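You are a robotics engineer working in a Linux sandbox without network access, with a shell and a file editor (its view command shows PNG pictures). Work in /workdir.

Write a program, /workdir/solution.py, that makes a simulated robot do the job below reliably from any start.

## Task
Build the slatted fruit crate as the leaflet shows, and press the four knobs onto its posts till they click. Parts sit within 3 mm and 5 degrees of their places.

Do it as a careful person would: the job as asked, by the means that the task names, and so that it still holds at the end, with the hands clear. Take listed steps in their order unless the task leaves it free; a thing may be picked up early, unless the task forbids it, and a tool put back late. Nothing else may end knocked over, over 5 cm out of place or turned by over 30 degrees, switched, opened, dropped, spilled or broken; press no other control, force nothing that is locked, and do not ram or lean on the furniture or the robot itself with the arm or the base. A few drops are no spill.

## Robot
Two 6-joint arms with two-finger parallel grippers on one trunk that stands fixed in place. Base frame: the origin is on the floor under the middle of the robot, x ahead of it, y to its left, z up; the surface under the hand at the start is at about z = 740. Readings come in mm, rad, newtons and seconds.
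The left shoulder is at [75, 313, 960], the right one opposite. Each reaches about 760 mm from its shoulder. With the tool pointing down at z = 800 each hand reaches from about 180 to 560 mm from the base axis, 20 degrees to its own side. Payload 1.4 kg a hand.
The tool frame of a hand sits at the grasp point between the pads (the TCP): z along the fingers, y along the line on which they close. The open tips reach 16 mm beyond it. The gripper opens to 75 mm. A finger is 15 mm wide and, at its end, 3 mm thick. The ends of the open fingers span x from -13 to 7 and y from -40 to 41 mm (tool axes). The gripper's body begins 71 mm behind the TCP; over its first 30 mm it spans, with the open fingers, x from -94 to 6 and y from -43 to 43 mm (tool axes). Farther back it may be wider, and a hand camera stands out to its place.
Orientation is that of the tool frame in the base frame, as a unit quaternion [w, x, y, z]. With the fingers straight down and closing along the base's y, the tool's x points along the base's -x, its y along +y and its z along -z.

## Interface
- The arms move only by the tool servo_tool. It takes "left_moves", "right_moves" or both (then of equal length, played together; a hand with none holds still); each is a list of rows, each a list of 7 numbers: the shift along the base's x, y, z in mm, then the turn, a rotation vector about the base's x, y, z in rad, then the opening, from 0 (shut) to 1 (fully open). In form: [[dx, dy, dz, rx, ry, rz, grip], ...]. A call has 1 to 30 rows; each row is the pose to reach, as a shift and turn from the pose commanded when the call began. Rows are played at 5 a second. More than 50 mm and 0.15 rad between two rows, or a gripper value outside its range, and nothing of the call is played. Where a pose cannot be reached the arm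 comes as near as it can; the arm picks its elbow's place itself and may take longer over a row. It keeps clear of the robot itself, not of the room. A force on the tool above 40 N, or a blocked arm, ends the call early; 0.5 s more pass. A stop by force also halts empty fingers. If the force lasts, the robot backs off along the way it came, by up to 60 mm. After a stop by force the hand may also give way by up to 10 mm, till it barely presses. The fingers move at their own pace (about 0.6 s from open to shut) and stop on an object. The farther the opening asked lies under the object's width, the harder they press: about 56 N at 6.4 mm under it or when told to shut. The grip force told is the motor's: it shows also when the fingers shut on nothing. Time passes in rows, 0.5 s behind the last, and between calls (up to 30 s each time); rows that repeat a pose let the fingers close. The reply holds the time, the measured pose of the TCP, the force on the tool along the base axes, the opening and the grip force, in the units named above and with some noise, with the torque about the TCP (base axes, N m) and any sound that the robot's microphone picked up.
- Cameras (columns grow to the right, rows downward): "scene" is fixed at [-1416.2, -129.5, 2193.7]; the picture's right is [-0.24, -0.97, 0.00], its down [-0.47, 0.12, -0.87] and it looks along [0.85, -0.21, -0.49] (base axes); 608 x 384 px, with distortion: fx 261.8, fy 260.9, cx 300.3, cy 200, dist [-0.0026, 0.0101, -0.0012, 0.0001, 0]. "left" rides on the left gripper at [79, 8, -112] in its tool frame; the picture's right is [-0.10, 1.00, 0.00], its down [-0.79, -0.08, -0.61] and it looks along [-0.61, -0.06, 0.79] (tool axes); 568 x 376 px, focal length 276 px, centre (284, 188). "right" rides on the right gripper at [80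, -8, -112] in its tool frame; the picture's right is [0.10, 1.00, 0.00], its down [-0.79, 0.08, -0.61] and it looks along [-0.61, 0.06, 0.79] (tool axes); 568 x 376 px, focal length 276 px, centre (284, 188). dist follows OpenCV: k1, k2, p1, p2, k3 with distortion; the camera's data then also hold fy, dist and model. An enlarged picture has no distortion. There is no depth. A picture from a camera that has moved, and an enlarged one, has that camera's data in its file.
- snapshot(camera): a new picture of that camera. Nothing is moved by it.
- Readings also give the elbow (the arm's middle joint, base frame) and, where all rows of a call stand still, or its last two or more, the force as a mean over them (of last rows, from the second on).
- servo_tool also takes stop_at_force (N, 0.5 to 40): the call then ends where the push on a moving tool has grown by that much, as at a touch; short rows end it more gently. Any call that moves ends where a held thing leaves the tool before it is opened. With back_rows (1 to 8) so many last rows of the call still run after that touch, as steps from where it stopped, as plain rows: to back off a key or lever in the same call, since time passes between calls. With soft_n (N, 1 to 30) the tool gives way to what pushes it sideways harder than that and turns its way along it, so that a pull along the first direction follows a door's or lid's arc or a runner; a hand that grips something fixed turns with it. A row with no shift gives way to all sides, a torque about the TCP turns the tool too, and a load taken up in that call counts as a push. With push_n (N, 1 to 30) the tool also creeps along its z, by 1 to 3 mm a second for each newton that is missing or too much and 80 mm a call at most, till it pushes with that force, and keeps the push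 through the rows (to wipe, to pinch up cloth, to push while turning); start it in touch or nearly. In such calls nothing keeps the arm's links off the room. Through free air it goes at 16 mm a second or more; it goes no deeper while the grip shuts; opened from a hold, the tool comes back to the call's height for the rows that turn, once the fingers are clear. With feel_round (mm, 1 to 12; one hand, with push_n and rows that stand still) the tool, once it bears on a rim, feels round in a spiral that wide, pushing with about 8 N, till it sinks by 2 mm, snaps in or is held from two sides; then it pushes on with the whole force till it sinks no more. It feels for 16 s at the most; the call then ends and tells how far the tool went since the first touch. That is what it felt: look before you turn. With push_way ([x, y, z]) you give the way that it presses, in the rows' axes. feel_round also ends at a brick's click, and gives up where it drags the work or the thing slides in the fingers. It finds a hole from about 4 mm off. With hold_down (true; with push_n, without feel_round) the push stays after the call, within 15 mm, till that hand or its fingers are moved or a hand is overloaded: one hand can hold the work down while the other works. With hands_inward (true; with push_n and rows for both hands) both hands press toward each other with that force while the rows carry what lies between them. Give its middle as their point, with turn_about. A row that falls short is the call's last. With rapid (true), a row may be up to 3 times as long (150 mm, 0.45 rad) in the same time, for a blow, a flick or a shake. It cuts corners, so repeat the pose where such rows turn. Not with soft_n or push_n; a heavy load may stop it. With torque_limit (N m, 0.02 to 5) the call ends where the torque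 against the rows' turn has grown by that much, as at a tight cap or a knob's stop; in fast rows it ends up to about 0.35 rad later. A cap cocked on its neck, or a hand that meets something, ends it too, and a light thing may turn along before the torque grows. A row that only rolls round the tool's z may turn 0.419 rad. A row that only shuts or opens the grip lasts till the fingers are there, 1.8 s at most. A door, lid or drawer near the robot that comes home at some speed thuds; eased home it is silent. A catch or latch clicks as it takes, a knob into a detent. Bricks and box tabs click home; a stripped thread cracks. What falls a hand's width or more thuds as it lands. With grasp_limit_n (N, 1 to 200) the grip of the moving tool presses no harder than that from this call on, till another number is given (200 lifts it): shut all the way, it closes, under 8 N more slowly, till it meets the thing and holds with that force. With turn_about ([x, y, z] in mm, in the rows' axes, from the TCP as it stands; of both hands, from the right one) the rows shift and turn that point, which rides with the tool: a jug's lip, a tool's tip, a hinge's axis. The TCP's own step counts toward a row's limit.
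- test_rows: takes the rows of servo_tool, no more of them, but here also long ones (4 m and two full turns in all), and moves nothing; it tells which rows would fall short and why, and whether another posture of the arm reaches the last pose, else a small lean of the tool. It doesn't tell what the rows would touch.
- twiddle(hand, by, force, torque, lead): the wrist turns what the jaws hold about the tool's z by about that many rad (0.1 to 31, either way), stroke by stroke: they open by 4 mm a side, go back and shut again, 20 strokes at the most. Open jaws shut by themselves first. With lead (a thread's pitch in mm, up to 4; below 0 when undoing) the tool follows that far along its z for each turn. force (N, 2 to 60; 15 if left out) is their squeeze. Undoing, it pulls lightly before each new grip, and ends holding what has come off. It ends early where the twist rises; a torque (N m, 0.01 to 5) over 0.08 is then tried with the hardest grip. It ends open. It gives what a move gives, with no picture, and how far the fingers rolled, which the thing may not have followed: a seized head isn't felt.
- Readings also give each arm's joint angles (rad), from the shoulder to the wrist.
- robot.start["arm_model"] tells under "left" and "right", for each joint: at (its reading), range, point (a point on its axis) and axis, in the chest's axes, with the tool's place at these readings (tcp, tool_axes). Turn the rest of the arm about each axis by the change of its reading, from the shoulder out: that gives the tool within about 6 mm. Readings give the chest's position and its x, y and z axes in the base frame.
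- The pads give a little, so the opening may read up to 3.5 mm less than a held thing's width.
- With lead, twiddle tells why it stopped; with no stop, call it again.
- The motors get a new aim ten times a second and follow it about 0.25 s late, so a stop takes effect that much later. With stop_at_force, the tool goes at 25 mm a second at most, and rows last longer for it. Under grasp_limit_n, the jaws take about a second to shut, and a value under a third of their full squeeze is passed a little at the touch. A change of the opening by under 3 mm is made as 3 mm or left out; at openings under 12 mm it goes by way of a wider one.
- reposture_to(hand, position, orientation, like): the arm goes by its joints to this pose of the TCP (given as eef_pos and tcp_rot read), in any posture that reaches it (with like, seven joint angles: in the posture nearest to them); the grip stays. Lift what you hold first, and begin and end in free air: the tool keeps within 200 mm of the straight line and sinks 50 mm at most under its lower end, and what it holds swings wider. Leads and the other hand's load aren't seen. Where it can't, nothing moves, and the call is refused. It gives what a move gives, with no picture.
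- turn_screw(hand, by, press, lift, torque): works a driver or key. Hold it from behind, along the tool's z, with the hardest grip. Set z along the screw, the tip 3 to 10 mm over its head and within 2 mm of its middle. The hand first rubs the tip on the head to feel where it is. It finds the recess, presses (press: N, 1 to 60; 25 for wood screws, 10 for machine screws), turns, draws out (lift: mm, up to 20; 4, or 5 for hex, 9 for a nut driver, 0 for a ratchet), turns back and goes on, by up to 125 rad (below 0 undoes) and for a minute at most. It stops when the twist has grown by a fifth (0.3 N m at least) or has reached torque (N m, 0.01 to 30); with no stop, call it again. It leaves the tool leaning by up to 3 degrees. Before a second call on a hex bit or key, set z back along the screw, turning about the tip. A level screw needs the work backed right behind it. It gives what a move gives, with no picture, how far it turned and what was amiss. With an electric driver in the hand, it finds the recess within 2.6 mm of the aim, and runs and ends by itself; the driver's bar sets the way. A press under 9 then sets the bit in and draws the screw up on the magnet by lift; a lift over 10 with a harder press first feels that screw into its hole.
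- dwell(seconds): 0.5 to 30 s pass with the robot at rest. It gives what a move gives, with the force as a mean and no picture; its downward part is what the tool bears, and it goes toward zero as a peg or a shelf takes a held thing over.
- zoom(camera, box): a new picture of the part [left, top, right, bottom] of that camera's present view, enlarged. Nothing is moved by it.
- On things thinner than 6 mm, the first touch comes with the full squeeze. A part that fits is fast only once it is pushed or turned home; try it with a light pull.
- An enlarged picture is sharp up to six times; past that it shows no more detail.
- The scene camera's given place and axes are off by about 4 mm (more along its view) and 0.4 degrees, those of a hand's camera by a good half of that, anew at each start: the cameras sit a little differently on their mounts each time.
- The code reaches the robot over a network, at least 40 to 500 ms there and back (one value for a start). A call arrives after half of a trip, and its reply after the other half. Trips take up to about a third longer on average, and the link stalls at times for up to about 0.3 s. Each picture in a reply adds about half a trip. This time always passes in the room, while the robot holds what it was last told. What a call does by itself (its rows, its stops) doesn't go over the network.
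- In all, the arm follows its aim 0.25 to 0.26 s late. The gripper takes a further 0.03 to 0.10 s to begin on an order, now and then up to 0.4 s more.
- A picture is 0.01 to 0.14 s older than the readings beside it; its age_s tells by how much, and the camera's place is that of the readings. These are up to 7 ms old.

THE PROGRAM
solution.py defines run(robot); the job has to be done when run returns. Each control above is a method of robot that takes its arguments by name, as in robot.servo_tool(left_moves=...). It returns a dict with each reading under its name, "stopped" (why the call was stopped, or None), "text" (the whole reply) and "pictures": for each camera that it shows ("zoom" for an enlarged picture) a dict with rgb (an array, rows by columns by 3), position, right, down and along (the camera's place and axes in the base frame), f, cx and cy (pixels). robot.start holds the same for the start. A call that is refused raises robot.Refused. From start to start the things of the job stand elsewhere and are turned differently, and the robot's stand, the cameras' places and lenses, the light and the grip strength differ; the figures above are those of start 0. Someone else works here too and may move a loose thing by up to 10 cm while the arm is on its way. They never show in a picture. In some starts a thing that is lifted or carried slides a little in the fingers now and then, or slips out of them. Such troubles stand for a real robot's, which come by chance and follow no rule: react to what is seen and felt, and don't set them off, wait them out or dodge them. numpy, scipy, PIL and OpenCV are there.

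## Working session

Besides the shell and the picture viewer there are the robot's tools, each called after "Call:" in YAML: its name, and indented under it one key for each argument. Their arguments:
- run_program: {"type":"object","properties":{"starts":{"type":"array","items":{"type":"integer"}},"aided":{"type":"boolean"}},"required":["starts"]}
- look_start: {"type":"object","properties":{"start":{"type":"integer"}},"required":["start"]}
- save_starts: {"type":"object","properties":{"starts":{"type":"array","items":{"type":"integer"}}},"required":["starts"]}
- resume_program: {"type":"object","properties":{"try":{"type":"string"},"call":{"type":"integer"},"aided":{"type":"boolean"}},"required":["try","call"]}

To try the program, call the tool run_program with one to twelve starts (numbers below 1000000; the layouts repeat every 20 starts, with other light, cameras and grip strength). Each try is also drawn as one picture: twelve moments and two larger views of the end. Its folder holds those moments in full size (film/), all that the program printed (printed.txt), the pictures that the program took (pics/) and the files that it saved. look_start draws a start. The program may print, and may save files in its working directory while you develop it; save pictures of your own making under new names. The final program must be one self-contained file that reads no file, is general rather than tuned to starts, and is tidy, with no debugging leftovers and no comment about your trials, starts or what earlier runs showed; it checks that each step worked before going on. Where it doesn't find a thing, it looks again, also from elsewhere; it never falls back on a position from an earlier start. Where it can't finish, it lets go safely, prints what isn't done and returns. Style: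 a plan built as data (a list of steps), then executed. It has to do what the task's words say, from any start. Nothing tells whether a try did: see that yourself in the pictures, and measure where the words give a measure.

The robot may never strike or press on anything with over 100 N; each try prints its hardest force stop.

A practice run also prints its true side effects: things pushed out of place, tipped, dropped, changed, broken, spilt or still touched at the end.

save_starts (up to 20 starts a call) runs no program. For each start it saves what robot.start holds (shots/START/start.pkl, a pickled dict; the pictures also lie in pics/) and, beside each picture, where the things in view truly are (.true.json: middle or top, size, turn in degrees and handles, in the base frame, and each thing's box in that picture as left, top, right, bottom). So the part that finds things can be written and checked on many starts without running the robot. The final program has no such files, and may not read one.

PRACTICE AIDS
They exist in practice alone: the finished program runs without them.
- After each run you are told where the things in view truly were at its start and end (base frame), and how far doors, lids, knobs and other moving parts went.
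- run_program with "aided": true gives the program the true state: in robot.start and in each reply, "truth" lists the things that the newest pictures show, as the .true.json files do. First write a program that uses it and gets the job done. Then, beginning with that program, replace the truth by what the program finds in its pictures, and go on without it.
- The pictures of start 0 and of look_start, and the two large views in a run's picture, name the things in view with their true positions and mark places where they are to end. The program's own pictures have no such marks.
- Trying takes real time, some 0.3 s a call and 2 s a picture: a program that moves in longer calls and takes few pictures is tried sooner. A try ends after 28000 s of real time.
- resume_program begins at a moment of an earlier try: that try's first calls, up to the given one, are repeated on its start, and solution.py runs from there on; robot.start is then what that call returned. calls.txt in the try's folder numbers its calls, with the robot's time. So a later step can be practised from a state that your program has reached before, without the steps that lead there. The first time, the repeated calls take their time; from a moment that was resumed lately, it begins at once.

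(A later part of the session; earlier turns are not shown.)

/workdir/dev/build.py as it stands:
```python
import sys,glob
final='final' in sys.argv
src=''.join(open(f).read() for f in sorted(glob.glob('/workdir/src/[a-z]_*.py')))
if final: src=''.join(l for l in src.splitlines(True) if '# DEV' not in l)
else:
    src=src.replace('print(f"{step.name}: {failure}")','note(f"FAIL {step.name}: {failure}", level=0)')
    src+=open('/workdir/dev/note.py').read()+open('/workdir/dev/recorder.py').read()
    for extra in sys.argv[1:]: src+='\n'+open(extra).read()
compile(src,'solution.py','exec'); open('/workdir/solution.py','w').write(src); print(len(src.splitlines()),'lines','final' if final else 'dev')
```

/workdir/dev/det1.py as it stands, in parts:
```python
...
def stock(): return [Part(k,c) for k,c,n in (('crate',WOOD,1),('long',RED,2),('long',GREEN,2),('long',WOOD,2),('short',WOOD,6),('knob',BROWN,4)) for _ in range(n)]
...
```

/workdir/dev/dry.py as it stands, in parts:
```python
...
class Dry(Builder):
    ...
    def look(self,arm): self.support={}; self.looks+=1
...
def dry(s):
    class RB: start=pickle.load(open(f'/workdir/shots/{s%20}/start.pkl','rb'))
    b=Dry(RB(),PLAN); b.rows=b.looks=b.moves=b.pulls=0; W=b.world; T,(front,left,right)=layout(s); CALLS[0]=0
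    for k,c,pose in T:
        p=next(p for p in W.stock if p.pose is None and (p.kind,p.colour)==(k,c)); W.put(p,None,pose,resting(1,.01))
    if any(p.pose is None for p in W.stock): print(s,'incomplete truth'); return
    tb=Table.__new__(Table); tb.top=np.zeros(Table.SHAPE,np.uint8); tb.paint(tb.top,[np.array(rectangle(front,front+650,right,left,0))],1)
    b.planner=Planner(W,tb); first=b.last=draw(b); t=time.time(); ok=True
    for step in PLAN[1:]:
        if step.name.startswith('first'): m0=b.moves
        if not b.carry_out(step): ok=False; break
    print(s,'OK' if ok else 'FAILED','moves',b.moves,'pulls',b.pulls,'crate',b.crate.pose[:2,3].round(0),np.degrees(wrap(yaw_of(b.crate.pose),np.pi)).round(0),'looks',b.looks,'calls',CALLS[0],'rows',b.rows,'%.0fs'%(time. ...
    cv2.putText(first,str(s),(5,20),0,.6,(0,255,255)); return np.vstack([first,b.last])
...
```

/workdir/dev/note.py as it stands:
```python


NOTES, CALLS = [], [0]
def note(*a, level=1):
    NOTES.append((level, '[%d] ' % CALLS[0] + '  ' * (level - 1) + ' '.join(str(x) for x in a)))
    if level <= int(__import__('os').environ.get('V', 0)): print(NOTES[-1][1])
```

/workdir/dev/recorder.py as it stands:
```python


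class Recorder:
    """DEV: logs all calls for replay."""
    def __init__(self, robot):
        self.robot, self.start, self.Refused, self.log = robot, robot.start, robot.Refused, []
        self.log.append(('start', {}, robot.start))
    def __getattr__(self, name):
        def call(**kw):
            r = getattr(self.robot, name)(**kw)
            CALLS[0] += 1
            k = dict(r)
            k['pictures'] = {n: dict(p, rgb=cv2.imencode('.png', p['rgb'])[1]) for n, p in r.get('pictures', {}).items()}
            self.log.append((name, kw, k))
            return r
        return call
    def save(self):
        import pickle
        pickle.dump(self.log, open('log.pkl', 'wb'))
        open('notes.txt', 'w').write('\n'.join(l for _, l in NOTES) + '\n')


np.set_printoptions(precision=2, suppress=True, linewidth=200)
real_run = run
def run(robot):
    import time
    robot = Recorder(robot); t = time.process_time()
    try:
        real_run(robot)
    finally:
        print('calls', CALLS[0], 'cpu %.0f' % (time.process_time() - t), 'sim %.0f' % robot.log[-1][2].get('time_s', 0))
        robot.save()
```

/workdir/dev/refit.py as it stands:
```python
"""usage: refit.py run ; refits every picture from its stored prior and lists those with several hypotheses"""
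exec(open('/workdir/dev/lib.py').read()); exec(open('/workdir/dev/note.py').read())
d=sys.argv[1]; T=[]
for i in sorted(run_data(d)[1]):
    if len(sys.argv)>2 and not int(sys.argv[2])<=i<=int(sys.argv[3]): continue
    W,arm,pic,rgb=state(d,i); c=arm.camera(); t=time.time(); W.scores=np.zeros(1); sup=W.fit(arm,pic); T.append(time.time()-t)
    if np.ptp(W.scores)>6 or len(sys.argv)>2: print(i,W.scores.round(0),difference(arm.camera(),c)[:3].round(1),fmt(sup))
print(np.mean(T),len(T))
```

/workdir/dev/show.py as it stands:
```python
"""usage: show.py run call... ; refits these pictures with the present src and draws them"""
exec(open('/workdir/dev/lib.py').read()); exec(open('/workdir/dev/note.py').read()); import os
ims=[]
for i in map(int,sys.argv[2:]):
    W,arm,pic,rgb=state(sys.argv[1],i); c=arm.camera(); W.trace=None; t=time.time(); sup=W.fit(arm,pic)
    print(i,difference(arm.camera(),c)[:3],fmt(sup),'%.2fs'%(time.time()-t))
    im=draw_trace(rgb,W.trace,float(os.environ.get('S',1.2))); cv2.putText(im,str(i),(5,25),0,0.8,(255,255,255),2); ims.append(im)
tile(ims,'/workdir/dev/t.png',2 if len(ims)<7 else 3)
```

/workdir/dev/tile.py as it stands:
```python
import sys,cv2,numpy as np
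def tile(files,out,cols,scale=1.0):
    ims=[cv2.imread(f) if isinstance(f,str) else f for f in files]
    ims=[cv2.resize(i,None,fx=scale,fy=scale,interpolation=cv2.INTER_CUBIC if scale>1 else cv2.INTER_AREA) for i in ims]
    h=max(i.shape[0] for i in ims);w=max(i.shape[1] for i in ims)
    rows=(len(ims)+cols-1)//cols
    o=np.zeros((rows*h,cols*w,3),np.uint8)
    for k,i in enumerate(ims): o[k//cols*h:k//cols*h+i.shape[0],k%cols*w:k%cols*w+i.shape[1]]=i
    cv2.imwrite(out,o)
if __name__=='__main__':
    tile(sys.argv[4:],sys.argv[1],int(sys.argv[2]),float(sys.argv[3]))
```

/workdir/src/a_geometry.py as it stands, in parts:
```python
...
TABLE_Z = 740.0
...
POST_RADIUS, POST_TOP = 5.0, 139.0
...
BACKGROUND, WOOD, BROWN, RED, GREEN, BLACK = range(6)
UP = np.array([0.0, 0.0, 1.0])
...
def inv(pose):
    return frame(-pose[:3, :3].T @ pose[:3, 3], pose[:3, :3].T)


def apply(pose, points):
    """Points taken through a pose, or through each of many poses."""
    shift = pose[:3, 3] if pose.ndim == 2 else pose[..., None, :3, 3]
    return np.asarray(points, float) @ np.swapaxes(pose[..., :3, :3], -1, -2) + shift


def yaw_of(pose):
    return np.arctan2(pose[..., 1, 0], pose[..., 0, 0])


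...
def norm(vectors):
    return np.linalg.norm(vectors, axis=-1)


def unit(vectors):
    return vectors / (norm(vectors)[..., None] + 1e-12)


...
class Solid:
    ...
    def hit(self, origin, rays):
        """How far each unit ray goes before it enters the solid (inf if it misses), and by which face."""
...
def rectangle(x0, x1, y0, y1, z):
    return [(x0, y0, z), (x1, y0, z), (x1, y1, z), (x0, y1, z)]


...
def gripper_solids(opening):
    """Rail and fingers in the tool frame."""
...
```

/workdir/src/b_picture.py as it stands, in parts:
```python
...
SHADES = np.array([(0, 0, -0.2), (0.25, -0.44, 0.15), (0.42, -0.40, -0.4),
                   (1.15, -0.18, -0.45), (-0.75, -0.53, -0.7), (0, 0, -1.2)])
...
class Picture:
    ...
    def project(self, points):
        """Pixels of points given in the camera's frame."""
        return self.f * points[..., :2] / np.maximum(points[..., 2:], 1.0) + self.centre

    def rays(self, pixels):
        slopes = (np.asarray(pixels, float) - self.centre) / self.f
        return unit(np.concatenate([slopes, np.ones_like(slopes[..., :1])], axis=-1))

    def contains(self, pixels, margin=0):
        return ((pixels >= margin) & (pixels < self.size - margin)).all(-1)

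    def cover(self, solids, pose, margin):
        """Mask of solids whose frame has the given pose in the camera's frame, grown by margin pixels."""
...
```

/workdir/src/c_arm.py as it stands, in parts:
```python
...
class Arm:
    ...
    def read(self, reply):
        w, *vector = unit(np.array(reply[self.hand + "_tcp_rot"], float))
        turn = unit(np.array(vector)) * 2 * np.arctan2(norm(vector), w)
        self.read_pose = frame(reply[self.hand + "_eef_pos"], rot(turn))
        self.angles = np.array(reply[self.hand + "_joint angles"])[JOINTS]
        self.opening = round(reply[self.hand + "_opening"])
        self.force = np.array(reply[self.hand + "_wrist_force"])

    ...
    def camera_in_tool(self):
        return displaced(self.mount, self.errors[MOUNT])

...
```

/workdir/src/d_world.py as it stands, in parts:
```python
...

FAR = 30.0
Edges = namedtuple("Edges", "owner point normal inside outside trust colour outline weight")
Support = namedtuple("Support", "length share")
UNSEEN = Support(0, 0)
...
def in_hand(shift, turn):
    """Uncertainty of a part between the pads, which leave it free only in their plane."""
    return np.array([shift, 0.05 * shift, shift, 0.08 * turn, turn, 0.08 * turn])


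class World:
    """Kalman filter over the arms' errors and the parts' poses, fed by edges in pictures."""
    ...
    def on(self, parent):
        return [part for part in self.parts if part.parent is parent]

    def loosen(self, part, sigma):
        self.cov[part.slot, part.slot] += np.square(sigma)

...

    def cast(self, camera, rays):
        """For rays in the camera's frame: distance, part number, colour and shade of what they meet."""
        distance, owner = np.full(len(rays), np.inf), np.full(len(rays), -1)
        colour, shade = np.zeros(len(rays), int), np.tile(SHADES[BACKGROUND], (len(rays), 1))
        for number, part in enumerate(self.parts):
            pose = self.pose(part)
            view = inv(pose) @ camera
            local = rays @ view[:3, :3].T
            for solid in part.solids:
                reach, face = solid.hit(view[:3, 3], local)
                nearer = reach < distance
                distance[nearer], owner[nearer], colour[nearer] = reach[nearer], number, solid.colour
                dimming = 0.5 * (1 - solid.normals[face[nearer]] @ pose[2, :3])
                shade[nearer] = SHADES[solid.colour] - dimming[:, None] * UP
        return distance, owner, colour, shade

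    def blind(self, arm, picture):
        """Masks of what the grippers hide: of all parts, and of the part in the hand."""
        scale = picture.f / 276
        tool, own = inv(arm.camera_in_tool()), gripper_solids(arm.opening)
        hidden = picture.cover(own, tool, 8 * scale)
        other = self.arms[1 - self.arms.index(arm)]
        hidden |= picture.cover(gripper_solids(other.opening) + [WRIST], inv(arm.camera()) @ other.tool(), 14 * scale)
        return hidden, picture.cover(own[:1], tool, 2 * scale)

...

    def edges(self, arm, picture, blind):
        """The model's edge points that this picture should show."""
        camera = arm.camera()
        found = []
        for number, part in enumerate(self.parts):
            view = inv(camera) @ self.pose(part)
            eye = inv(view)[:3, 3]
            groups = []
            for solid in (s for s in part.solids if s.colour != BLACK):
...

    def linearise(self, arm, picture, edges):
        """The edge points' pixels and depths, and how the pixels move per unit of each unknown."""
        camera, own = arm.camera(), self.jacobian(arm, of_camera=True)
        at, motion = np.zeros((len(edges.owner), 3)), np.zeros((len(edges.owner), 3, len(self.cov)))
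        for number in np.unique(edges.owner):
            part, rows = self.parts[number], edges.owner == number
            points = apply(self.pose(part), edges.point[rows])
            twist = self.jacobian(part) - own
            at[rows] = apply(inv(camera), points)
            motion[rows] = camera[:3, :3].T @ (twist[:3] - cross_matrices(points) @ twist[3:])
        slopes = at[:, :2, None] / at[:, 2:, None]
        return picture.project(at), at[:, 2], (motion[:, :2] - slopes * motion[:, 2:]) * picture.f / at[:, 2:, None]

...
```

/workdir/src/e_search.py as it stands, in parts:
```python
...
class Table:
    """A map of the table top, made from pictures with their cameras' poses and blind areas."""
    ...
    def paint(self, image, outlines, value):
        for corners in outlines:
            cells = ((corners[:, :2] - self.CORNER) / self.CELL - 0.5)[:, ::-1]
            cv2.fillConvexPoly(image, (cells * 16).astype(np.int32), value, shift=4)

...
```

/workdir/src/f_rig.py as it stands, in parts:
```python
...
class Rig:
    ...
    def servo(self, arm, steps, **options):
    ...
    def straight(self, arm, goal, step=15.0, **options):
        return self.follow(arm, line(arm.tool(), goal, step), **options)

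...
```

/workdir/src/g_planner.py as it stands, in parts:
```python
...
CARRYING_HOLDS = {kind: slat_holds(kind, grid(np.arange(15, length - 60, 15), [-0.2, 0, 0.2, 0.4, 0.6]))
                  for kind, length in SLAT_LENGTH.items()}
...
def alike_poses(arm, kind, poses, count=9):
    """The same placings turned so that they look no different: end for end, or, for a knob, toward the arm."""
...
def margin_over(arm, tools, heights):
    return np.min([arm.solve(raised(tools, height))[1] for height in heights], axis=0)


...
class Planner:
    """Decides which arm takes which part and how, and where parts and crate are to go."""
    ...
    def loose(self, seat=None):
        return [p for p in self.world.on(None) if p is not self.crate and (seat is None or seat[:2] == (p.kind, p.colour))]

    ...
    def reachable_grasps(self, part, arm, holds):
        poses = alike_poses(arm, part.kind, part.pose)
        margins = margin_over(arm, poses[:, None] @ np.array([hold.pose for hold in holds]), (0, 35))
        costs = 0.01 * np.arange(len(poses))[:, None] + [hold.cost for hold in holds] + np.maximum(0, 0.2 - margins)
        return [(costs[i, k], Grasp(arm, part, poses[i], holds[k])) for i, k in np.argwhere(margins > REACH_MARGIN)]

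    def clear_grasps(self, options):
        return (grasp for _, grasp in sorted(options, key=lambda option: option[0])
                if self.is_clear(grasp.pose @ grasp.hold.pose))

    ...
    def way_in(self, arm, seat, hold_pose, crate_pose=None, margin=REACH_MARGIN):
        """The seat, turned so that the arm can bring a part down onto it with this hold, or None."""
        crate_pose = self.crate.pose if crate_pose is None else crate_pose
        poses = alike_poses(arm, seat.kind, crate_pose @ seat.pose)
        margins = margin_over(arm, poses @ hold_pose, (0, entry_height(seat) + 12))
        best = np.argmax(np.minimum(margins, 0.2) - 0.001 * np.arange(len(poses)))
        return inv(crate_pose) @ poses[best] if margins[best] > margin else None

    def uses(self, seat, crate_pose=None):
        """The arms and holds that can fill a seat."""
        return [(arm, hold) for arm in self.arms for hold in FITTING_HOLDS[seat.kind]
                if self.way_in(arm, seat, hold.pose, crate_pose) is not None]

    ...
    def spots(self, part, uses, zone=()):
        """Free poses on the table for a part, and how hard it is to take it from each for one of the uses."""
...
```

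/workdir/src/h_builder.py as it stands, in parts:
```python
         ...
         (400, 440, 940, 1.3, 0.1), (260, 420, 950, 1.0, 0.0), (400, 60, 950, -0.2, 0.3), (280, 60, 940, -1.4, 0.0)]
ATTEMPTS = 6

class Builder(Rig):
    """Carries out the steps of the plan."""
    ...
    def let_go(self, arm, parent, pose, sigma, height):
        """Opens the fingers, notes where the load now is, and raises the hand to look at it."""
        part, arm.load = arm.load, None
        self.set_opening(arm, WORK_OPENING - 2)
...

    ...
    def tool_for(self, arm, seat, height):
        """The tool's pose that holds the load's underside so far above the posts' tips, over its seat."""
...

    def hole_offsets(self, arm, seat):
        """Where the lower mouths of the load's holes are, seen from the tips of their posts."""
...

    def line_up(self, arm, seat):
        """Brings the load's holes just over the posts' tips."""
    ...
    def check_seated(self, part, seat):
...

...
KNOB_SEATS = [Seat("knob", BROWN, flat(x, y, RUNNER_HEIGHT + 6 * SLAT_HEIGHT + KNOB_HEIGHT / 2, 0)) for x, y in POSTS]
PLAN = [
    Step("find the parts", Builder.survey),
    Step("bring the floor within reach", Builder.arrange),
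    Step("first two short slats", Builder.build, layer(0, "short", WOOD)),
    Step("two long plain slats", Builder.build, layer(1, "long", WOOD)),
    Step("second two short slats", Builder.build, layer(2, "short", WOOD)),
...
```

```bash
cd /workdir && python3 - <<'EOF'
p='src/d_world.py'; s=open(p).read()
a=s.index('    def cast('); b=s.index('    def blind(')
s=s[:a]+'''    def cast(self, camera, rays):
        """For rays in the camera's frame: distance, part number, colour and shade of what they meet."""
        distance, owner = np.full(len(rays), 1e4), np.full(len(rays), -1)
        colour, lit = np.zeros(len(rays), int), np.ones(len(rays))
        for number, part in enumerate(self.parts):
            pose = self.pose(part)
            view = inv(pose) @ camera
            local = rays @ view[:3, :3].T
            for solid in part.solids:
                reach, face = solid.hit(view[:3, 3], local)
                nearer = reach < distance
                distance[nearer], owner[nearer], colour[nearer] = reach[nearer], number, solid.colour
                lit[nearer] = solid.normals[face[nearer]] @ pose[2, :3]
        for part in self.on(self.stock[0]):
            at = apply(inv(self.pose(part)) @ camera, rays * distance[:, None])
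            beneath = (np.abs(at[:, :2]) < part.size[:2] / 2 + 3).all(1) & (at[:, 2] < -part.size[2] / 2 - 2)
            lit[beneath & (owner >= 0)] = 0
        return distance, owner, colour, SHADES[colour] - 0.4 * (1 - lit)[:, None] * UP

'''+s[b:]
a=s.index('    def edges('); b=s.index('    def linearise(')
s=s[:a]+'''    def facing_edges(self, part, eye):
        """A part's edge points as seen from eye: points, steps along the edge, steps inward, colour and kind."""
        groups = []
        for solid in (s for s in part.solids if s.colour != BLACK):
            facing = (solid.normals @ eye > solid.offsets)[solid.faces]
            for kind, show in (CONTOUR, facing[:, 0] != facing[:, 1]), (CREASE, facing.all(1) & solid.sharp):
                points = solid.points[show]
                groups.append((points, solid.steps[show], 0.02 * (solid.centre - points), solid.colour, kind))
        if len(part.rims) and not isinstance(part.parent, Part):
            show = (eye[2] - part.rims[:, 0, 2]) * np.sign(part.rims[:, 0, 2]) > 0.25 * norm(eye)
            points, steps = part.rims[show, 0], part.rims[show, 1]
            groups.append((points, steps, 0.1 * (points * (1, 1, 0) - part.holes[(points[:, 0] > 0) * 1]), part.colour, RIM))
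        points, steps, inward, colours, kinds = zip(*groups)
        counts = [len(group) for group in points]
        return np.vstack(points), np.vstack(steps), np.vstack(inward), np.repeat(colours, counts), np.repeat(kinds, counts)

    def edges(self, arm, picture, blind):
        """The model's edge points that this picture should show, with the shades on their two sides."""
        camera, found = arm.camera(), []
        for number, part in enumerate(self.parts):
            view = inv(camera) @ self.pose(part)
            points, steps, inward, colour, kind = self.facing_edges(part, inv(view)[:3, 3])
            at = apply(view, points)
            pixels = picture.project(at)
            step, inward = (picture.project(apply(view, points + way)) - pixels for way in (steps, inward))
            normal = unit(step[:, ::-1] * (1, -1))
            normal *= np.where((normal * inward).sum(1) > 0, -1, 1)[:, None]
            stride = np.maximum(1, (3.5 // np.maximum(norm(step), 0.3)).astype(int))
            keep = (at[:, 2] > 30) & picture.contains(pixels, 4) & (np.arange(len(points)) % stride == 0)
            keep[keep] = ~blind[part.parent is arm][tuple(pixels[keep].astype(int).T[::-1])]
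            found.append([column[keep] for column in (np.full(len(at), number), points, at, normal, colour, kind,
                                                      norm(step) * stride)])
        owner, point, at, normal, colour, kind, length = (np.concatenate(column) for column in zip(*found))
        pixels, depth, n = picture.project(at), norm(at), len(owner)
        probes = np.vstack([pixels - 1.5 * normal, pixels + 1.5 * normal])
        distance, met, met_colour, shade = self.cast(camera, picture.rays(probes))
        inside, outside, beyond = shade[:n], shade[n:], met_colour[n:]
        keep = (met[:n] == owner) & (met_colour[:n] == colour) & (np.abs(distance[:n] - depth) < 0.05 * depth)
        keep &= distance[n:] > 0.96 * depth
        alike = (beyond == colour) & (kind == CONTOUR)
        outside[alike] -= 0.45 * UP
        outside[kind == RIM] -= 0.8 * UP
        trust = np.where((beyond == BACKGROUND)[:, None], (1, 1, 0.0), (1, 1, 0.4))
        if arm.load is not None:
            fingers = picture.cover(gripper_solids(arm.opening)[1:], inv(arm.camera_in_tool()), 2)
            by_finger = fingers[tuple(probes[n:].astype(int).T[::-1])]
            outside[by_finger], trust[by_finger], alike[by_finger] = SHADES[BLACK], (1, 1, 0.1), False
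            keep &= ~by_finger | (arm.load.kind != "knob")
        keep &= (((outside - inside) ** 2 * trust).sum(1) > 0.02) & (~alike | (distance[n:] > depth + 6))
        outline = np.maximum(beyond, WOOD + (beyond > 0) * 1) != np.maximum(colour, BROWN)
        weight = np.minimum(length / 10, 1.0) * np.where(beyond == colour, 0.7, 1.0)
        return Edges(*(c[keep] for c in (owner, point, normal, inside, outside, trust, colour, outline, weight)))

'''+s[b:]
s=s.replace('FAR = 30.0\n','FAR = 30.0\nCONTOUR, CREASE, RIM = range(3)\n')
open(p,'w').write(s)
EOF
export OMP_NUM_THREADS=1 OPENBLAS_NUM_THREADS=1; python3 dev/refit.py 010 409 470;  python3 dev/show.py 010 409 413 395 446 >/dev/null
```

```text
409 [94. 93.] [-0.8  2.5  0.7] c83 l98 l96 l50 s95 s80 k100
411 [97.] [-0.3  0.5  0.5] c80 l98 l96 l37 s94 s82 k100
413 [100. 100. 100.] [ 0.6 -3.3  1.1] c80 l99 l95 l56 s91 s80 k100
415 [108.] [ 1.5 -2.6  2. ] c86 l99 l98 l47 s100 s99 s85 k97
417 [58. 91.] [ 0.7 -4.2  0.5] c82 l98 l96 l58 s98 s81 k82
419 [45. 93. 93.] [ 0.4 -5.2 -1.3] c85 l99 l97 l47 s100 s90 s77 k57
421 [47. 60. 82.] [ 0.1 -5.9 -0.1] c81 l98 l97 l55 s83 s56 k63
423 [52. 75.] [ 0.9 -6.2  2.1] c86 l98 l94 l54 s87 s70 k78
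425 [ 97. 103. 103.] [ 2.2 -1.5  2.4] c85 l99 l98 l55 s100 s84 k100
429 [40. 82. 84.] [ 0.9 -2.   0. ] c85 l100 l97 l57 s86 k100
433 [25.] [ 0.1 -0.3  0.2] l98
435 [30. 30.] [0.7 0.5 0.2] l99
437 [27.] [ 0.1 -0.1  0.3] l100
440 [25.] [-0.  0.  0.] l97
444 [20. 55. 55.] [-8.4  0.2  1.6] c81 l0 l97 l98 l84 l100 s83 s74
446 [65. 65.] [ 0.2  0.8 -0.4] c84 l0 l98 l96 l100 s89 s76 s82
448 [66.] [ 0.   0.3 -0.4] c84 l0 l97 l98 l100 s95 s69 s81
450 [69.] [ 0.3  0.1 -0.7] c85 l0 l97 l98 s92 s80
454 [60.] [ 0.5 -0.1 -1. ] c85 l0 l96 l100 l100 s86
457 [79. 79.] [-0.9  1.5 -0.7] c90 l0 l91 l100 l93 l91 s81 k100 k100
459 [75. 75.] [-1.   0.8 -0.3] c87 l0 l97 l100 l96 l100 l85 s92 s100 k100 k100 k100
461 [59. 59.] [0.1 1.8 0.1] c82 l90 l100 l100 l100 s90 k98 k100 k96
464 [71. 71.] [-0.6  1.  -0.7] c91 l97 l100 l84 s100 s100 k100 k100
468 [3. 3.] [-0.7 -0.6  0.7] l0 l97
470 [4.] [-0.  0.  0.] 
0.40899765014648437 25
```

View /workdir/dev/t.png

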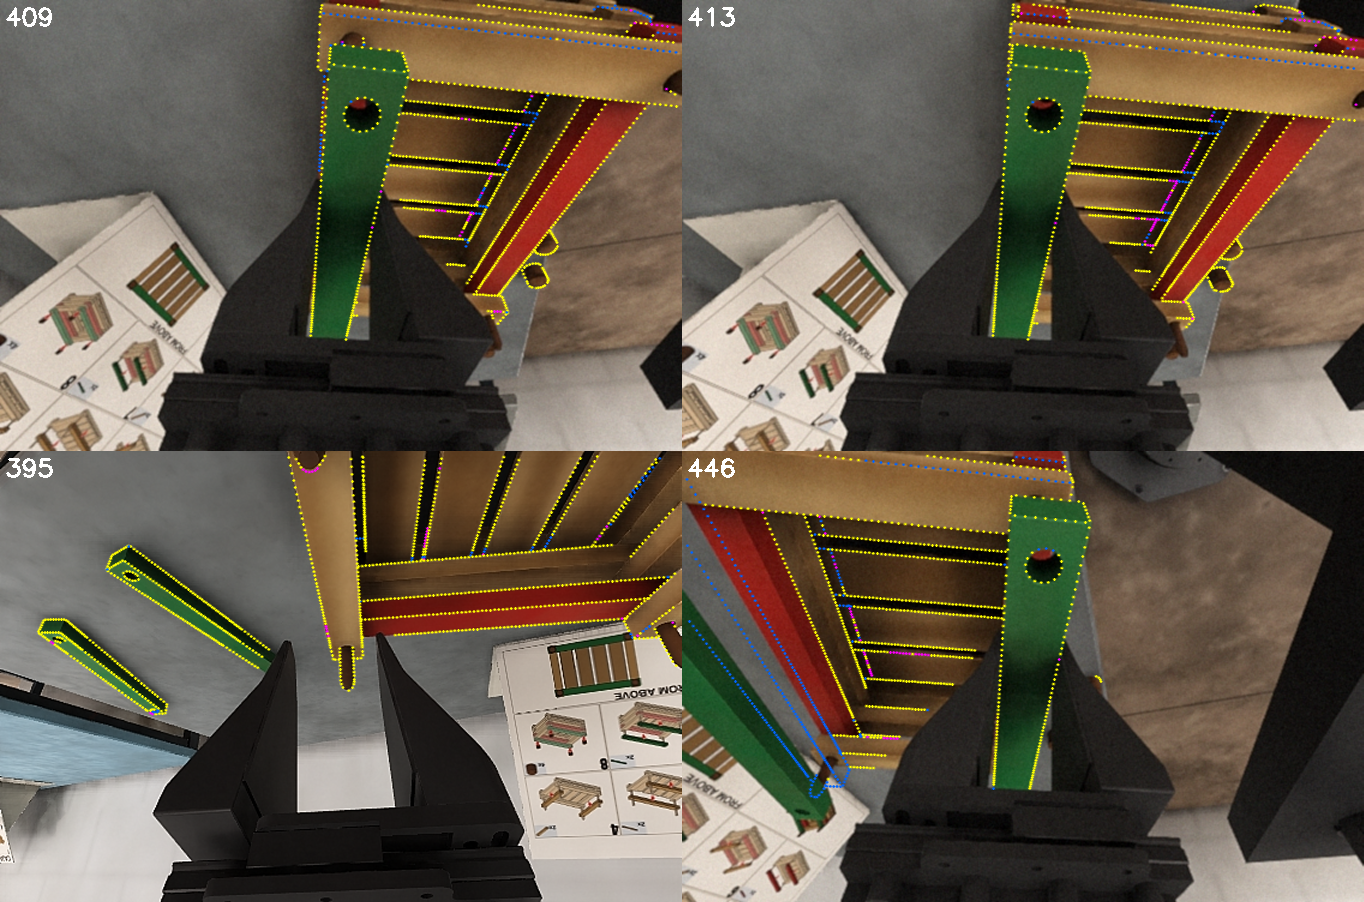

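```bash
cd /workdir && df -h /workdir | tail -1 && du -sh runs && cat >> dev/recorder.py <<'EOF'


STATES = {}
def _ref(W, t): return None if t is None else ('arm', W.arms.index(t)) if t in W.arms else ('part', W.stock.index(t))
def _spy(W, arm, picture, *a, _fit=World.fit, **k):
    if CALLS[0] not in STATES:
        STATES[CALLS[0]] = dict(arm=W.arms.index(arm), cov=W.cov.copy(),
          arms=[dict(errors=x.errors.copy(), angles=x.angles, read_pose=x.read_pose, opening=x.opening, grip=x.grip, load=_ref(W, x.load)) for x in W.arms],
          parts=[dict(kind=p.kind, colour=p.colour, pose=p.pose, last_pose=p.last_pose, parent=_ref(W, p.parent)) for p in W.stock])
    return _fit(W, arm, picture, *a, **k)
World.fit = _spy
def _table(self, *a, _init=Table.__init__):
    _init(self, *a); cv2.imwrite('table.png', self.top * 255)
Table.__init__ = _table
def _save(self, _save=Recorder.save):
    import pickle
    _save(self); pickle.dump(STATES, open('states.pkl', 'wb'))
Recorder.save = _save
EOF
cat > dev/resume.py <<'EOF'
def resumed(robot, run, call):
    """a Builder in the state before the snapshot `call` of that run; resume_program with call - 1"""
    import pickle, glob, os
    d = glob.glob('/workdir/runs/%s*' % run)[0]
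    log, s = pickle.load(open(d + '/log.pkl', 'rb')), pickle.load(open(d + '/states.pkl', 'rb'))[call]
    robot.start = log[0][2]; robot.log[0] = log[0]
    b = Builder(robot, PLAN); W = b.world; W.cov = s['cov'].copy()
    de = lambda r: r and (W.arms if r[0] == 'arm' else W.stock)[r[1]]
    for a, v in zip(W.arms, s['arms']):
        a.__dict__.update(v); a.load = de(v['load']); a.grip = v.get('grip', 0 if a.load else a.opening / 75)
    for p, v in zip(W.stock, s['parts']): p.pose, p.last_pose, p.parent = v['pose'], v['last_pose'], de(v['parent'])
    tb = Table.__new__(Table)
    if os.path.exists(d + '/table.png'): tb.top = cv2.imread(d + '/table.png', 0) // 255
    else: tb.top = np.zeros(Table.SHAPE, np.uint8); tb.paint(tb.top, [np.array(rectangle(300, 900, -630, 550, 0))], 1)
    b.planner = Planner(W, tb); arm = W.arms[s['arm']]; b.out = {arm}
    return b, arm
EOF
cat > dev/x_knob.py <<'EOF'
def real_run(robot):
    b, arm = resumed(robot, '010', 468); W = b.world
    for p in W.on(b.crate):
        if p.pose[2, 3] > 130: p.pose = p.parent = None
    b.seek = lambda *a: {}
    seat = min(KNOB_SEATS, key=lambda s: norm((b.crate.pose @ s.pose - W.pose(arm.load))[:2, 3]))
    seat = seat._replace(pose=b.planner.way_in(arm, seat, inv(arm.load.pose), margin=0.0))
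    b.crate_seen = b.crate.pose
    b.look(arm); b.line_up(arm, seat)
    for k in range(14):
        r = b.servo(arm, [[0, 0, -1.5, 0, 0, 0], [0, 0, -3, 0, 0, 0]]) if k else b.straight(arm, b.tool_for(arm, seat, -2), 3)
        W.loosen(arm.load, in_hand(1.0, 0.03)); b.look(arm)
        extra = [l for l in r['text'].splitlines() if not l.startswith(('left', 'right', 'chest', 'head', 'time'))]
        note('press', b.hole_offsets(arm, seat).round(1), arm.read_pose[:3, 3], arm.force, arm.load.pose[:3, 3], r['stopped'], extra, [k for k in r if 'oun' in k], level=0)
        if 'click' in r['text'] or r['stopped']: break
    b.let_go(arm, b.crate, seat.pose, np.array([0.7, 0.7, 4.0, 0.02, 0.02, 1e-3]), TABLE_Z + POST_TOP + 50)
    b.check_seated(None or W.on(b.crate)[-1], seat)
    print('\n'.join(l for _, l in NOTES[-4:]))
EOF
python3 dev/build.py dev/resume.py dev/x_knob.py
```

```text
/dev/vda        252G  2.0G   80G   3% /
567M	runs
1813 lines dev
```

Call:
resume_program:
  try: "010_start1"
  call: 467

```text
start 1: the program crashed; ended at 669 s after 1 calls; force stops 0; side effects: huacal knob1 is still touched; picture: runs/011_start1/film.png
truly, at the start (base frame, mm): crate floor middle [560.0, -30.0, 809.0], turned 89.0 degrees; short plain slat middle [555.0, 130.0, 749.0], turned 0.0 degrees; short plain slat middle [516.0, 173.0, 749.0], turned 1.0 degrees; long plain slat middle [610.0, -393.0, 749.0], turned 3.0 degrees; long plain slat middle [542.0, -226.0, 749.0], turned 6.0 degrees; short plain slat middle [569.0, 243.0, 749.0], turned -5.0 degrees; short plain slat middle [540.0, 300.0, 749.0], turned 4.0 degrees; long red slat middle [543.0, -290.0, 749.0], turned 2.0 degrees; long red slat middle [524.0, -456.0, 749.0], turned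 -2.0 degrees; short plain slat middle [450.0, 480.0, 749.0], turned -174.0 degrees; short plain slat middle [637.0, 412.0, 749.0], turned -9.0 degrees; long green slat middle [534.0, -559.0, 749.0], turned 153.0 degrees; long green slat middle [520.0, -338.0, 749.0], turned 0.0 degrees; corner knob middle [369.0, 87.0, 752.0], turned 78.0 degrees; corner knob middle [360.0, -7.0, 752.0], turned 10.0 degrees; corner knob middle [385.0, 215.0, 752.0], turned -14.0 degrees
truly, at the end (base frame, mm): crate floor middle [449.0, -26.0, 809.0], turned 69.0 degrees; short plain slat middle [408.0, -133.0, 801.0], turned -21.0 degrees; short plain slat middle [490.0, 81.0, 765.0], turned -21.0 degrees; long plain slat middle [374.0, 2.0, 783.0], turned 69.0 degrees; long plain slat middle [524.0, -55.0, 783.0], turned 69.0 degrees; short plain slat middle [408.0, -134.0, 765.0], turned -22.0 degrees; short plain slat middle [491.0, 81.0, 801.0], turned -21.0 degrees; long red slat middle [524.0, -56.0, 819.0], turned 69.0 degrees; long red slat middle [375.0, 2.0, 819.0], turned 69.0 degrees; short plain slat middle [490.0, 81.0, 837.0], turned 159.0 degrees; short plain slat middle [408.0, -133.0, 837.0], turned -21.0 degrees; long green slat middle [375.0, 2.0, 855.0], turned -111.0 degrees; long green slat middle [646.0, -104.0, 750.0], turned 93.0 degrees; corner knob middle [564.0, 51.0, 906.0], turned 86.0 degrees; corner knob middle [327.0, 199.0, 752.0], turned 13.0 degrees; corner knob middle [385.0, 215.0, 752.0], turned -14.0 degrees
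calls 1 cpu 1 sim 0
Traceback (most recent call last):
  File "solution.py", line 1756, in run
    real_run(robot)
    ~~~~~~~~^^^^^^^
  File "solution.py", line 1804, in real_run
    b.look(arm); b.line_up(arm, seat)
                 ~~~~~~~~~^^^^^^^^^^^
  File "solution.py", line 1592, in line_up
    self.straight(arm, self.tool_for(arm, seat, 4), 4)
                       ~~~~~~~~~~~~~^^^^^^^^^^^^^^
  File "solution.py", line 1579, in tool_for
    raise Failure("the crate is no longer where it was")
<run_path>.Failure: the crate is no longer where it was
```

```bash
cd /workdir && cat runs/011_start1/notes.txt; export OMP_NUM_THREADS=1 OPENBLAS_NUM_THREADS=1; S=2 python3 dev/show.py 011 1
```

```text
[1] amiss {crate: array([55.14,  0.7 ])}
[1] gone {crate: array([55.14,  0.7 ])}
[1]   look l [-0. -0. -0.] 
1 [-0.55 -0.34  0.8 ] l0 l94 0.36s
```

View /workdir/dev/t.png

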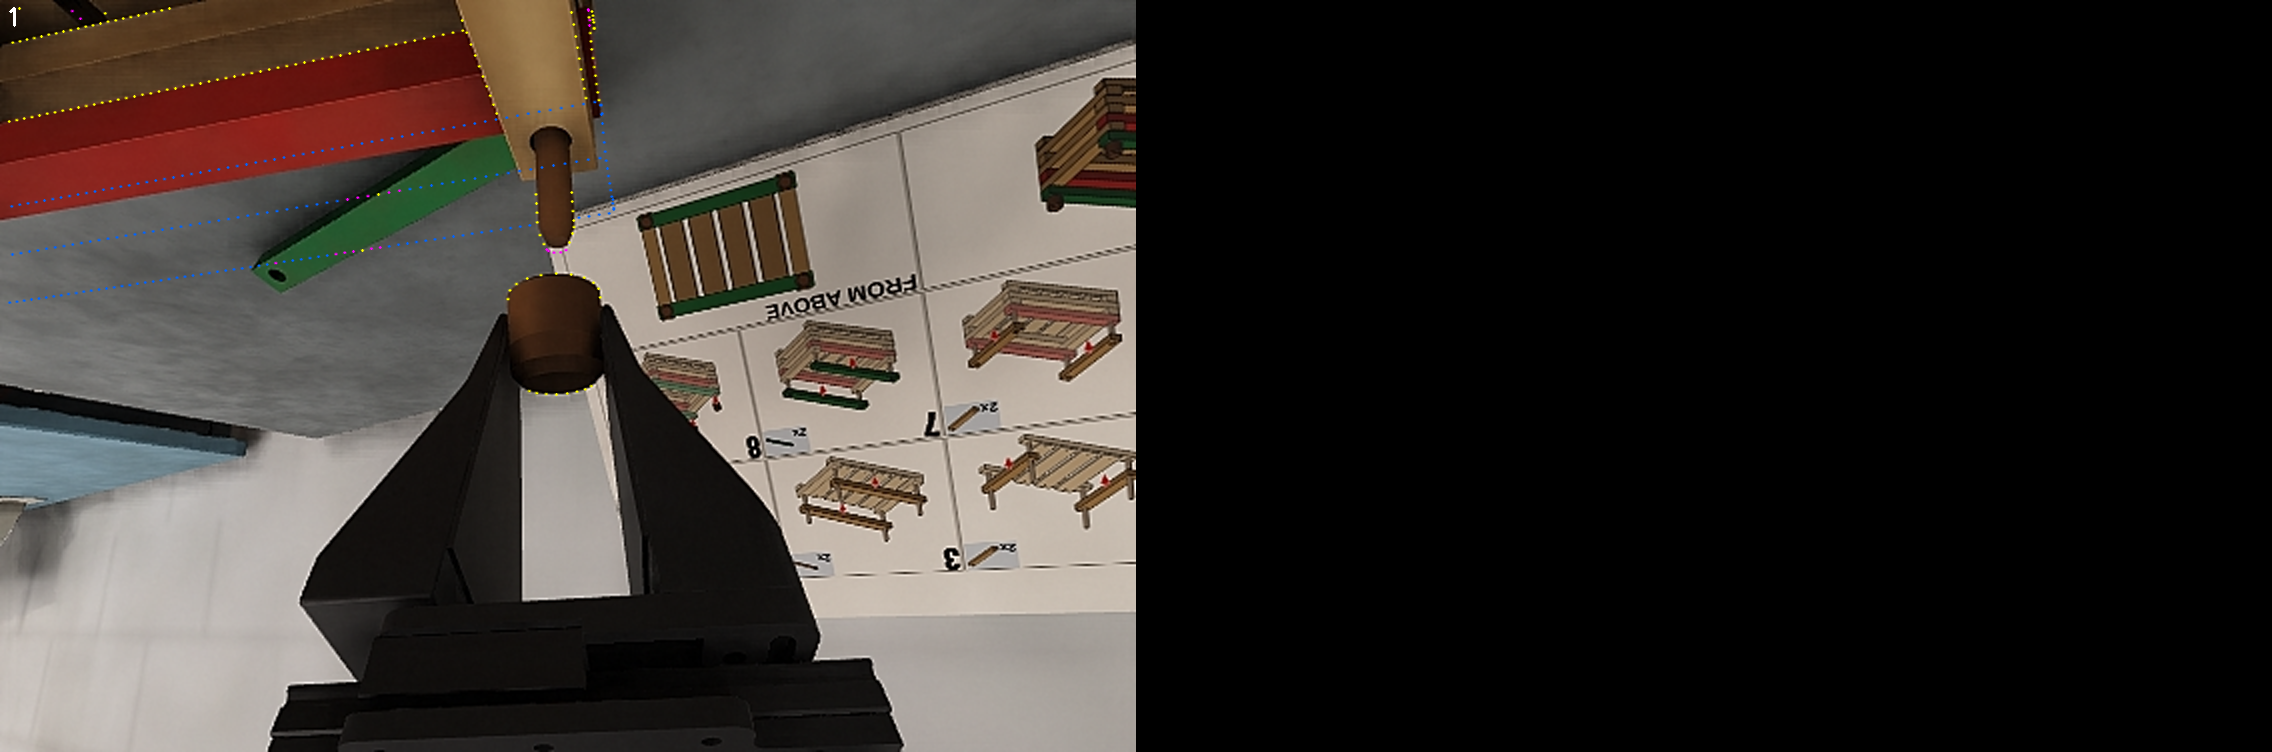

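```bash
cd /workdir && sed -i 's/if p.pose\[2, 3\] > 130: p.pose/if p.colour == GREEN and W.pose(p)[0, 3] > 450: p.pose/' dev/x_knob.py && python3 dev/build.py dev/resume.py dev/x_knob.py; sed -i 's/^    rows=(len(ims)+cols-1)/    cols=min(cols,len(ims)); rows=(len(ims)+cols-1)/' dev/tile.py
```

```text
1813 lines dev
```

Call:
resume_program:
  try: "010_start1"
  call: 467

```text
start 1: the program ran to its end; ended at 697 s after 34 calls; force stops 0; side effects: none; picture: runs/012_start1/film.png
truly, at the start (base frame, mm): crate floor middle [560.0, -30.0, 809.0], turned 89.0 degrees; short plain slat middle [555.0, 130.0, 749.0], turned 0.0 degrees; short plain slat middle [516.0, 173.0, 749.0], turned 1.0 degrees; long plain slat middle [610.0, -393.0, 749.0], turned 3.0 degrees; long plain slat middle [542.0, -226.0, 749.0], turned 6.0 degrees; short plain slat middle [569.0, 243.0, 749.0], turned -5.0 degrees; short plain slat middle [540.0, 300.0, 749.0], turned 4.0 degrees; long red slat middle [543.0, -290.0, 749.0], turned 2.0 degrees; long red slat middle [524.0, -456.0, 749.0], turned -2.0 degrees; short plain slat middle [450.0, 480.0, 749.0], turned -174.0 degrees; short plain slat middle [637.0, 412.0, 749.0], turned -9.0 degrees; long green slat middle [534.0, -559.0, 749.0], turned 153.0 degrees; long green slat middle [520.0, -338.0, 749.0], turned 0.0 degrees; corner knob middle [369.0, 87.0, 752.0], turned 78.0 degrees; corner knob middle [360.0, -7.0, 752.0], turned 10.0 degrees; corner knob middle [385.0, 215.0, 752.0], turned -14.0 degrees
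truly, at the end (base frame, mm): crate floor middle [456.0, -27.0, 809.0], turned 67.0 degrees; short plain slat middle [412.0, -132.0, 801.0], turned -23.0 degrees; short plain slat middle [500.0, 80.0, 765.0], turned -23.0 degrees; long plain slat middle [382.0, 4.0, 783.0], turned 67.0 degrees; long plain slat middle [530.0, -57.0, 783.0], turned 67.0 degrees; short plain slat middle [412.0, -133.0, 765.0], turned -23.0 degrees; short plain slat middle [501.0, 79.0, 801.0], turned -23.0 degrees; long red slat middle [529.0, -58.0, 819.0], turned 67.0 degrees; long red slat middle [382.0, 3.0, 819.0], turned 67.0 degrees; short plain slat middle [501.0, 79.0, 837.0], turned 157.0 degrees; short plain slat middle [411.0, -132.0, 837.0], turned -23.0 degrees; long green slat middle [382.0, 4.0, 855.0], turned -113.0 degrees; long green slat middle [644.0, -104.0, 749.0], turned 93.0 degrees; corner knob middle [574.0, 48.0, 877.0], turned 86.0 degrees; corner knob middle [327.0, 199.0, 752.0], turned 13.0 degrees; corner knob middle [385.0, 215.0, 752.0], turned -14.0 degrees
[5] press [[ 0.5 -0.4 -0.4]] [562.48  54.13 899.93] [-3.5  1.3 -0.4] [ 2.13 -0.23  9.32] None [] []
[7] press [[ 0.4  0.1 -4. ]] [562.05  53.82 896.58] [ 1.2 -0.8  0.8] [ 2.11 -0.24  9.34] None [] []
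[9] press [[ 0.4 -0.1 -7.1]] [562.61  54.11 893.36] [ 1.7 -1.   0.6] [ 2.19 -0.24  9.14] None [] []
[11] press [[ 0.4 -0.1 -9.4]] [562.62  54.17 890.84] [-0.3 -0.7  1. ] [ 2.18 -0.24  9.16] None [] []
[13] press [[  0.4  -0.2 -12.2]] [562.42  53.52 887.97] [ 0.2 -0.2  1.1] [ 2.21 -0.24  9.08] None [] []
[15] press [[  0.1  -0.8 -13.2]] [563.06  53.48 886.53] [ 5.3 -2.7  5.6] [ 2.22 -0.24  9.11] None [] []
[17] press [[  0.1  -0.8 -13.2]] [562.71  53.05 885.95] [-1.2  0.4  6.9] [ 2.2  -0.24  9.14] None [] []
[19] press [[ -0.   -0.6 -14.3]] [562.83  53.8  884.19] [ 0.3 -0.9  9.3] [ 2.17 -0.24  9.19] None ['heard: snap'] []
[21] press [[ -0.1  -0.7 -14.4]] [562.93  53.53 883.79] [ 0.2 -0.3 11.3] [ 2.2  -0.24  9.22] None [] []
[23] press [[ -0.2  -1.6 -14.8]] [565.22  52.69 883.14] [-3.9  1.9 12.8] [ 2.21 -0.24  9.19] None [] []
[25] press [[ -0.3  -2.6 -15.2]] [567.17  51.2  882.88] [-3.6  1.5 13.3] [ 2.22 -0.24  9.31] None [] []
[27] press [[ -0.3  -3.4 -15.6]] [568.34  50.81 881.97] [-3.9  2.1 16.7] [ 2.27 -0.25  9.31] None [] []
[29] press [[ -0.4  -5.5 -15.8]] [571.13  49.18 881.39] [-5.8  3.4 17.6] [ 2.26 -0.25  9.35] None [] []
[31] press [[  0.1  -5.1 -13.3]] [576.12  46.5  881.31] [-3.   2.9 18.2] [ 2.19 -0.26  9.63] None [] []
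[31]   look l [-6.3  3.7  6.6] l89 s56
[31] press [[  0.1  -5.1 -13.3]] [576.12  46.5  881.31] [-3.   2.9 18.2] [ 2.19 -0.26  9.63] None [] []
[34]   look l [-6.8 -0.1  1.5] l97 s75 k98
[34] seated knob [ 0.3 -0.6  2.8] [-0.   0.2  0. ] [91.83  0.98]
calls 34 cpu 5 sim 0
```

```bash
cd /workdir && export OMP_NUM_THREADS=1 OPENBLAS_NUM_THREADS=1; python3 - <<'EOF'
s=open('dev/dry.py').read()
s=s.replace("    print(s,'OK' if ok","""    if not ok:
        P=b.planner; seat=next(x for x in step.seats if any(x is o for o in b.open_seats)); print('  seat',(b.crate.pose@seat.pose)[:3,3],[(a.hand[0],h.pose[0,3].round(),np.arcsin(h.pose[0,2]).round(2)) for a,h in P.uses(seat)])
        for p in P.loose(seat):
            o=[o for a in b.arms for o in P.reachable_grasps(p,a,CARRYING_HOLDS[p.kind])]; sp=P.spots(p,P.uses(seat))
            print('  ',p,p.pose[:3,3],np.degrees(yaw_of(p.pose)).round(),'reachable',len(o),'clear',len(list(P.clear_grasps(o))),'spots',np.isfinite(sp[1]).sum(), 'best margin',max(margin_over(a,alike_poses(a,p.kind,p.pose)[:,None]@np.array([h.pose for h in CARRYING_HOLDS[p.kind]]),(0,35)).max() for a in b.arms).round(2))
    print(s,'OK' if ok""")
open('dev/dry.py','w').write(s)
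EOF
sed -i 's/^ATTEMPTS = 6/ATTEMPTS = 1/' src/h_builder.py; V=0 python3 dev/dry.py 0 5 10 16 17 2>&1 | uniq; sed -i 's/^ATTEMPTS = 1/ATTEMPTS = 6/' src/h_builder.py; python3 - <<'EOF'
import pickle,numpy as np
s=pickle.load(open('/workdir/shots/0/start.pkl','rb')); print(np.round(s['arm_model']['left']['range'],2))
EOF
```

```text
two long red slats: no part for this step can be brought within reach
  seat [332.11  15.81 818.  ] [('l', np.float64(-73.0), np.float64(0.0)), ('l', np.float64(-70.0), np.float64(0.15)), ('l', np.float64(-65.0), np.float64(0.3)), ('l', np.float64(-55.0), np.float64(0.45)), ('l', np.float64(-85.0), np.float64(0.1)), ('l', np.float64(-59.0), np.float64(0.15)), ('l', np.float64(-47.0), np.float64(0.6)), ('r', np.float64(-73.0), np.float64(0.0)), ('r', np.float64(-70.0), np.float64(0.15)), ('r', np.float64(-65.0), np.float64(0.3)), ('r', np.float64(-55.0), np.float64(0.45)), ('r', np.float64(-85.0), np.float64(0.1)), ('r', np.float64(-59.0), np.float64(0.15)), ('r', np.float64(-47.0), np.float64(0.6))]
   long red slat [ 628. -635.  749.] 14.0 reachable 0 clear 0 spots 3651 best margin 0.03
5 FAILED moves 3 pulls 1 crate [412.  20.] -87.0 looks 78 calls 128 rows 841 12s
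last two short slats: no part for this step can be brought within reach
  seat [339.63  30.63 836.  ] [('l', np.float64(-38.0), np.float64(0.0)), ('l', np.float64(-35.0), np.float64(0.15)), ('l', np.float64(-30.0), np.float64(0.3)), ('l', np.float64(-20.0), np.float64(0.45)), ('l', np.float64(-50.0), np.float64(0.1)), ('l', np.float64(-24.0), np.float64(0.15)), ('l', np.float64(-12.0), np.float64(0.6)), ('r', np.float64(-38.0), np.float64(0.0)), ('r', np.float64(-35.0), np.float64(0.15)), ('r', np.float64(-30.0), np.float64(0.3)), ('r', np.float64(-20.0), np.float64(0.45)), ('r', np.float64(-50.0), np.float64(0.1)), ('r', np.float64(-24.0), np.float64(0.15)), ('r', np.float64(-12.0), np.float64(0.6))]
   short plain slat [565. 593. 749.] 140.0 reachable 0 clear 0 spots 14830 best margin -0.13
0 FAILED moves 3 pulls 1 crate [412. 120.] 51.0 looks 94 calls 150 rows 894 15s
last two short slats: no part for this step can be brought within reach
  seat [422.02 -94.56 836.  ] [('l', np.float64(-20.0), np.float64(0.45)), ('l', np.float64(-12.0), np.float64(0.6)), ('r', np.float64(-38.0), np.float64(0.0)), ('r', np.float64(-35.0), np.float64(0.15)), ('r', np.float64(-30.0), np.float64(0.3)), ('r', np.float64(-20.0), np.float64(0.45)), ('r', np.float64(-50.0), np.float64(0.1)), ('r', np.float64(-24.0), np.float64(0.15)), ('r', np.float64(-12.0), np.float64(0.6))]
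   short plain slat [662. 107. 749.] 23.0 reachable 2 clear 0 spots 7170 best margin 0.17
10 FAILED moves 2 pulls 1 crate [412.  20.] -85.0 looks 88 calls 142 rows 994 13s
four knobs: no part for this step can be brought within reach
  seat [ 285.7  -102.34  875.  ] [('l', np.float64(1.0), np.float64(0.0)), ('l', np.float64(-0.0), np.float64(0.15)), ('l', np.float64(-1.0), np.float64(0.3)), ('l', np.float64(-2.0), np.float64(0.45)), ('l', np.float64(-3.0), np.float64(0.6)), ('r', np.float64(1.0), np.float64(0.0)), ('r', np.float64(-0.0), np.float64(0.15)), ('r', np.float64(-1.0), np.float64(0.3)), ('r', np.float64(-2.0), np.float64(0.45)), ('r', np.float64(-3.0), np.float64(0.6))]
   knob [620.   8. 752.] 0.0 reachable 0 clear 0 spots 3350 best margin 0.08
16 FAILED moves 2 pulls 1 crate [424. -80.] 44.0 looks 139 calls 212 rows 1257 12s
last two short slats: no part for this step can be brought within reach
  seat [426.5  -39.59 836.  ] [('l', np.float64(-35.0), np.float64(0.15)), ('l', np.float64(-30.0), np.float64(0.3)), ('l', np.float64(-20.0), np.float64(0.45)), ('l', np.float64(-50.0), np.float64(0.1)), ('l', np.float64(-24.0), np.float64(0.15)), ('l', np.float64(-12.0), np.float64(0.6)), ('r', np.float64(-38.0), np.float64(0.0)), ('r', np.float64(-35.0), np.float64(0.15)), ('r', np.float64(-30.0), np.float64(0.3)), ('r', np.float64(-20.0), np.float64(0.45)), ('r', np.float64(-50.0), np.float64(0.1)), ('r', np.float64(-24.0), np.float64(0.15)), ('r', np.float64(-12.0), np.float64(0.6))]
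   short plain slat [606. 587. 749.] 130.0 reachable 0 clear 0 spots 8533 best margin -0.57
17 FAILED moves 1 pulls 1 crate [484.  60.] 60.0 looks 82 calls 133 rows 826 10s
[[-2.58  3.02]
 [-1.54  2.06]
 [ 0.    0.  ]
 [ 0.03  3.05]
 [-1.54  1.54]
 [ 0.03  3.11]
 [-2.06  2.06]]
```

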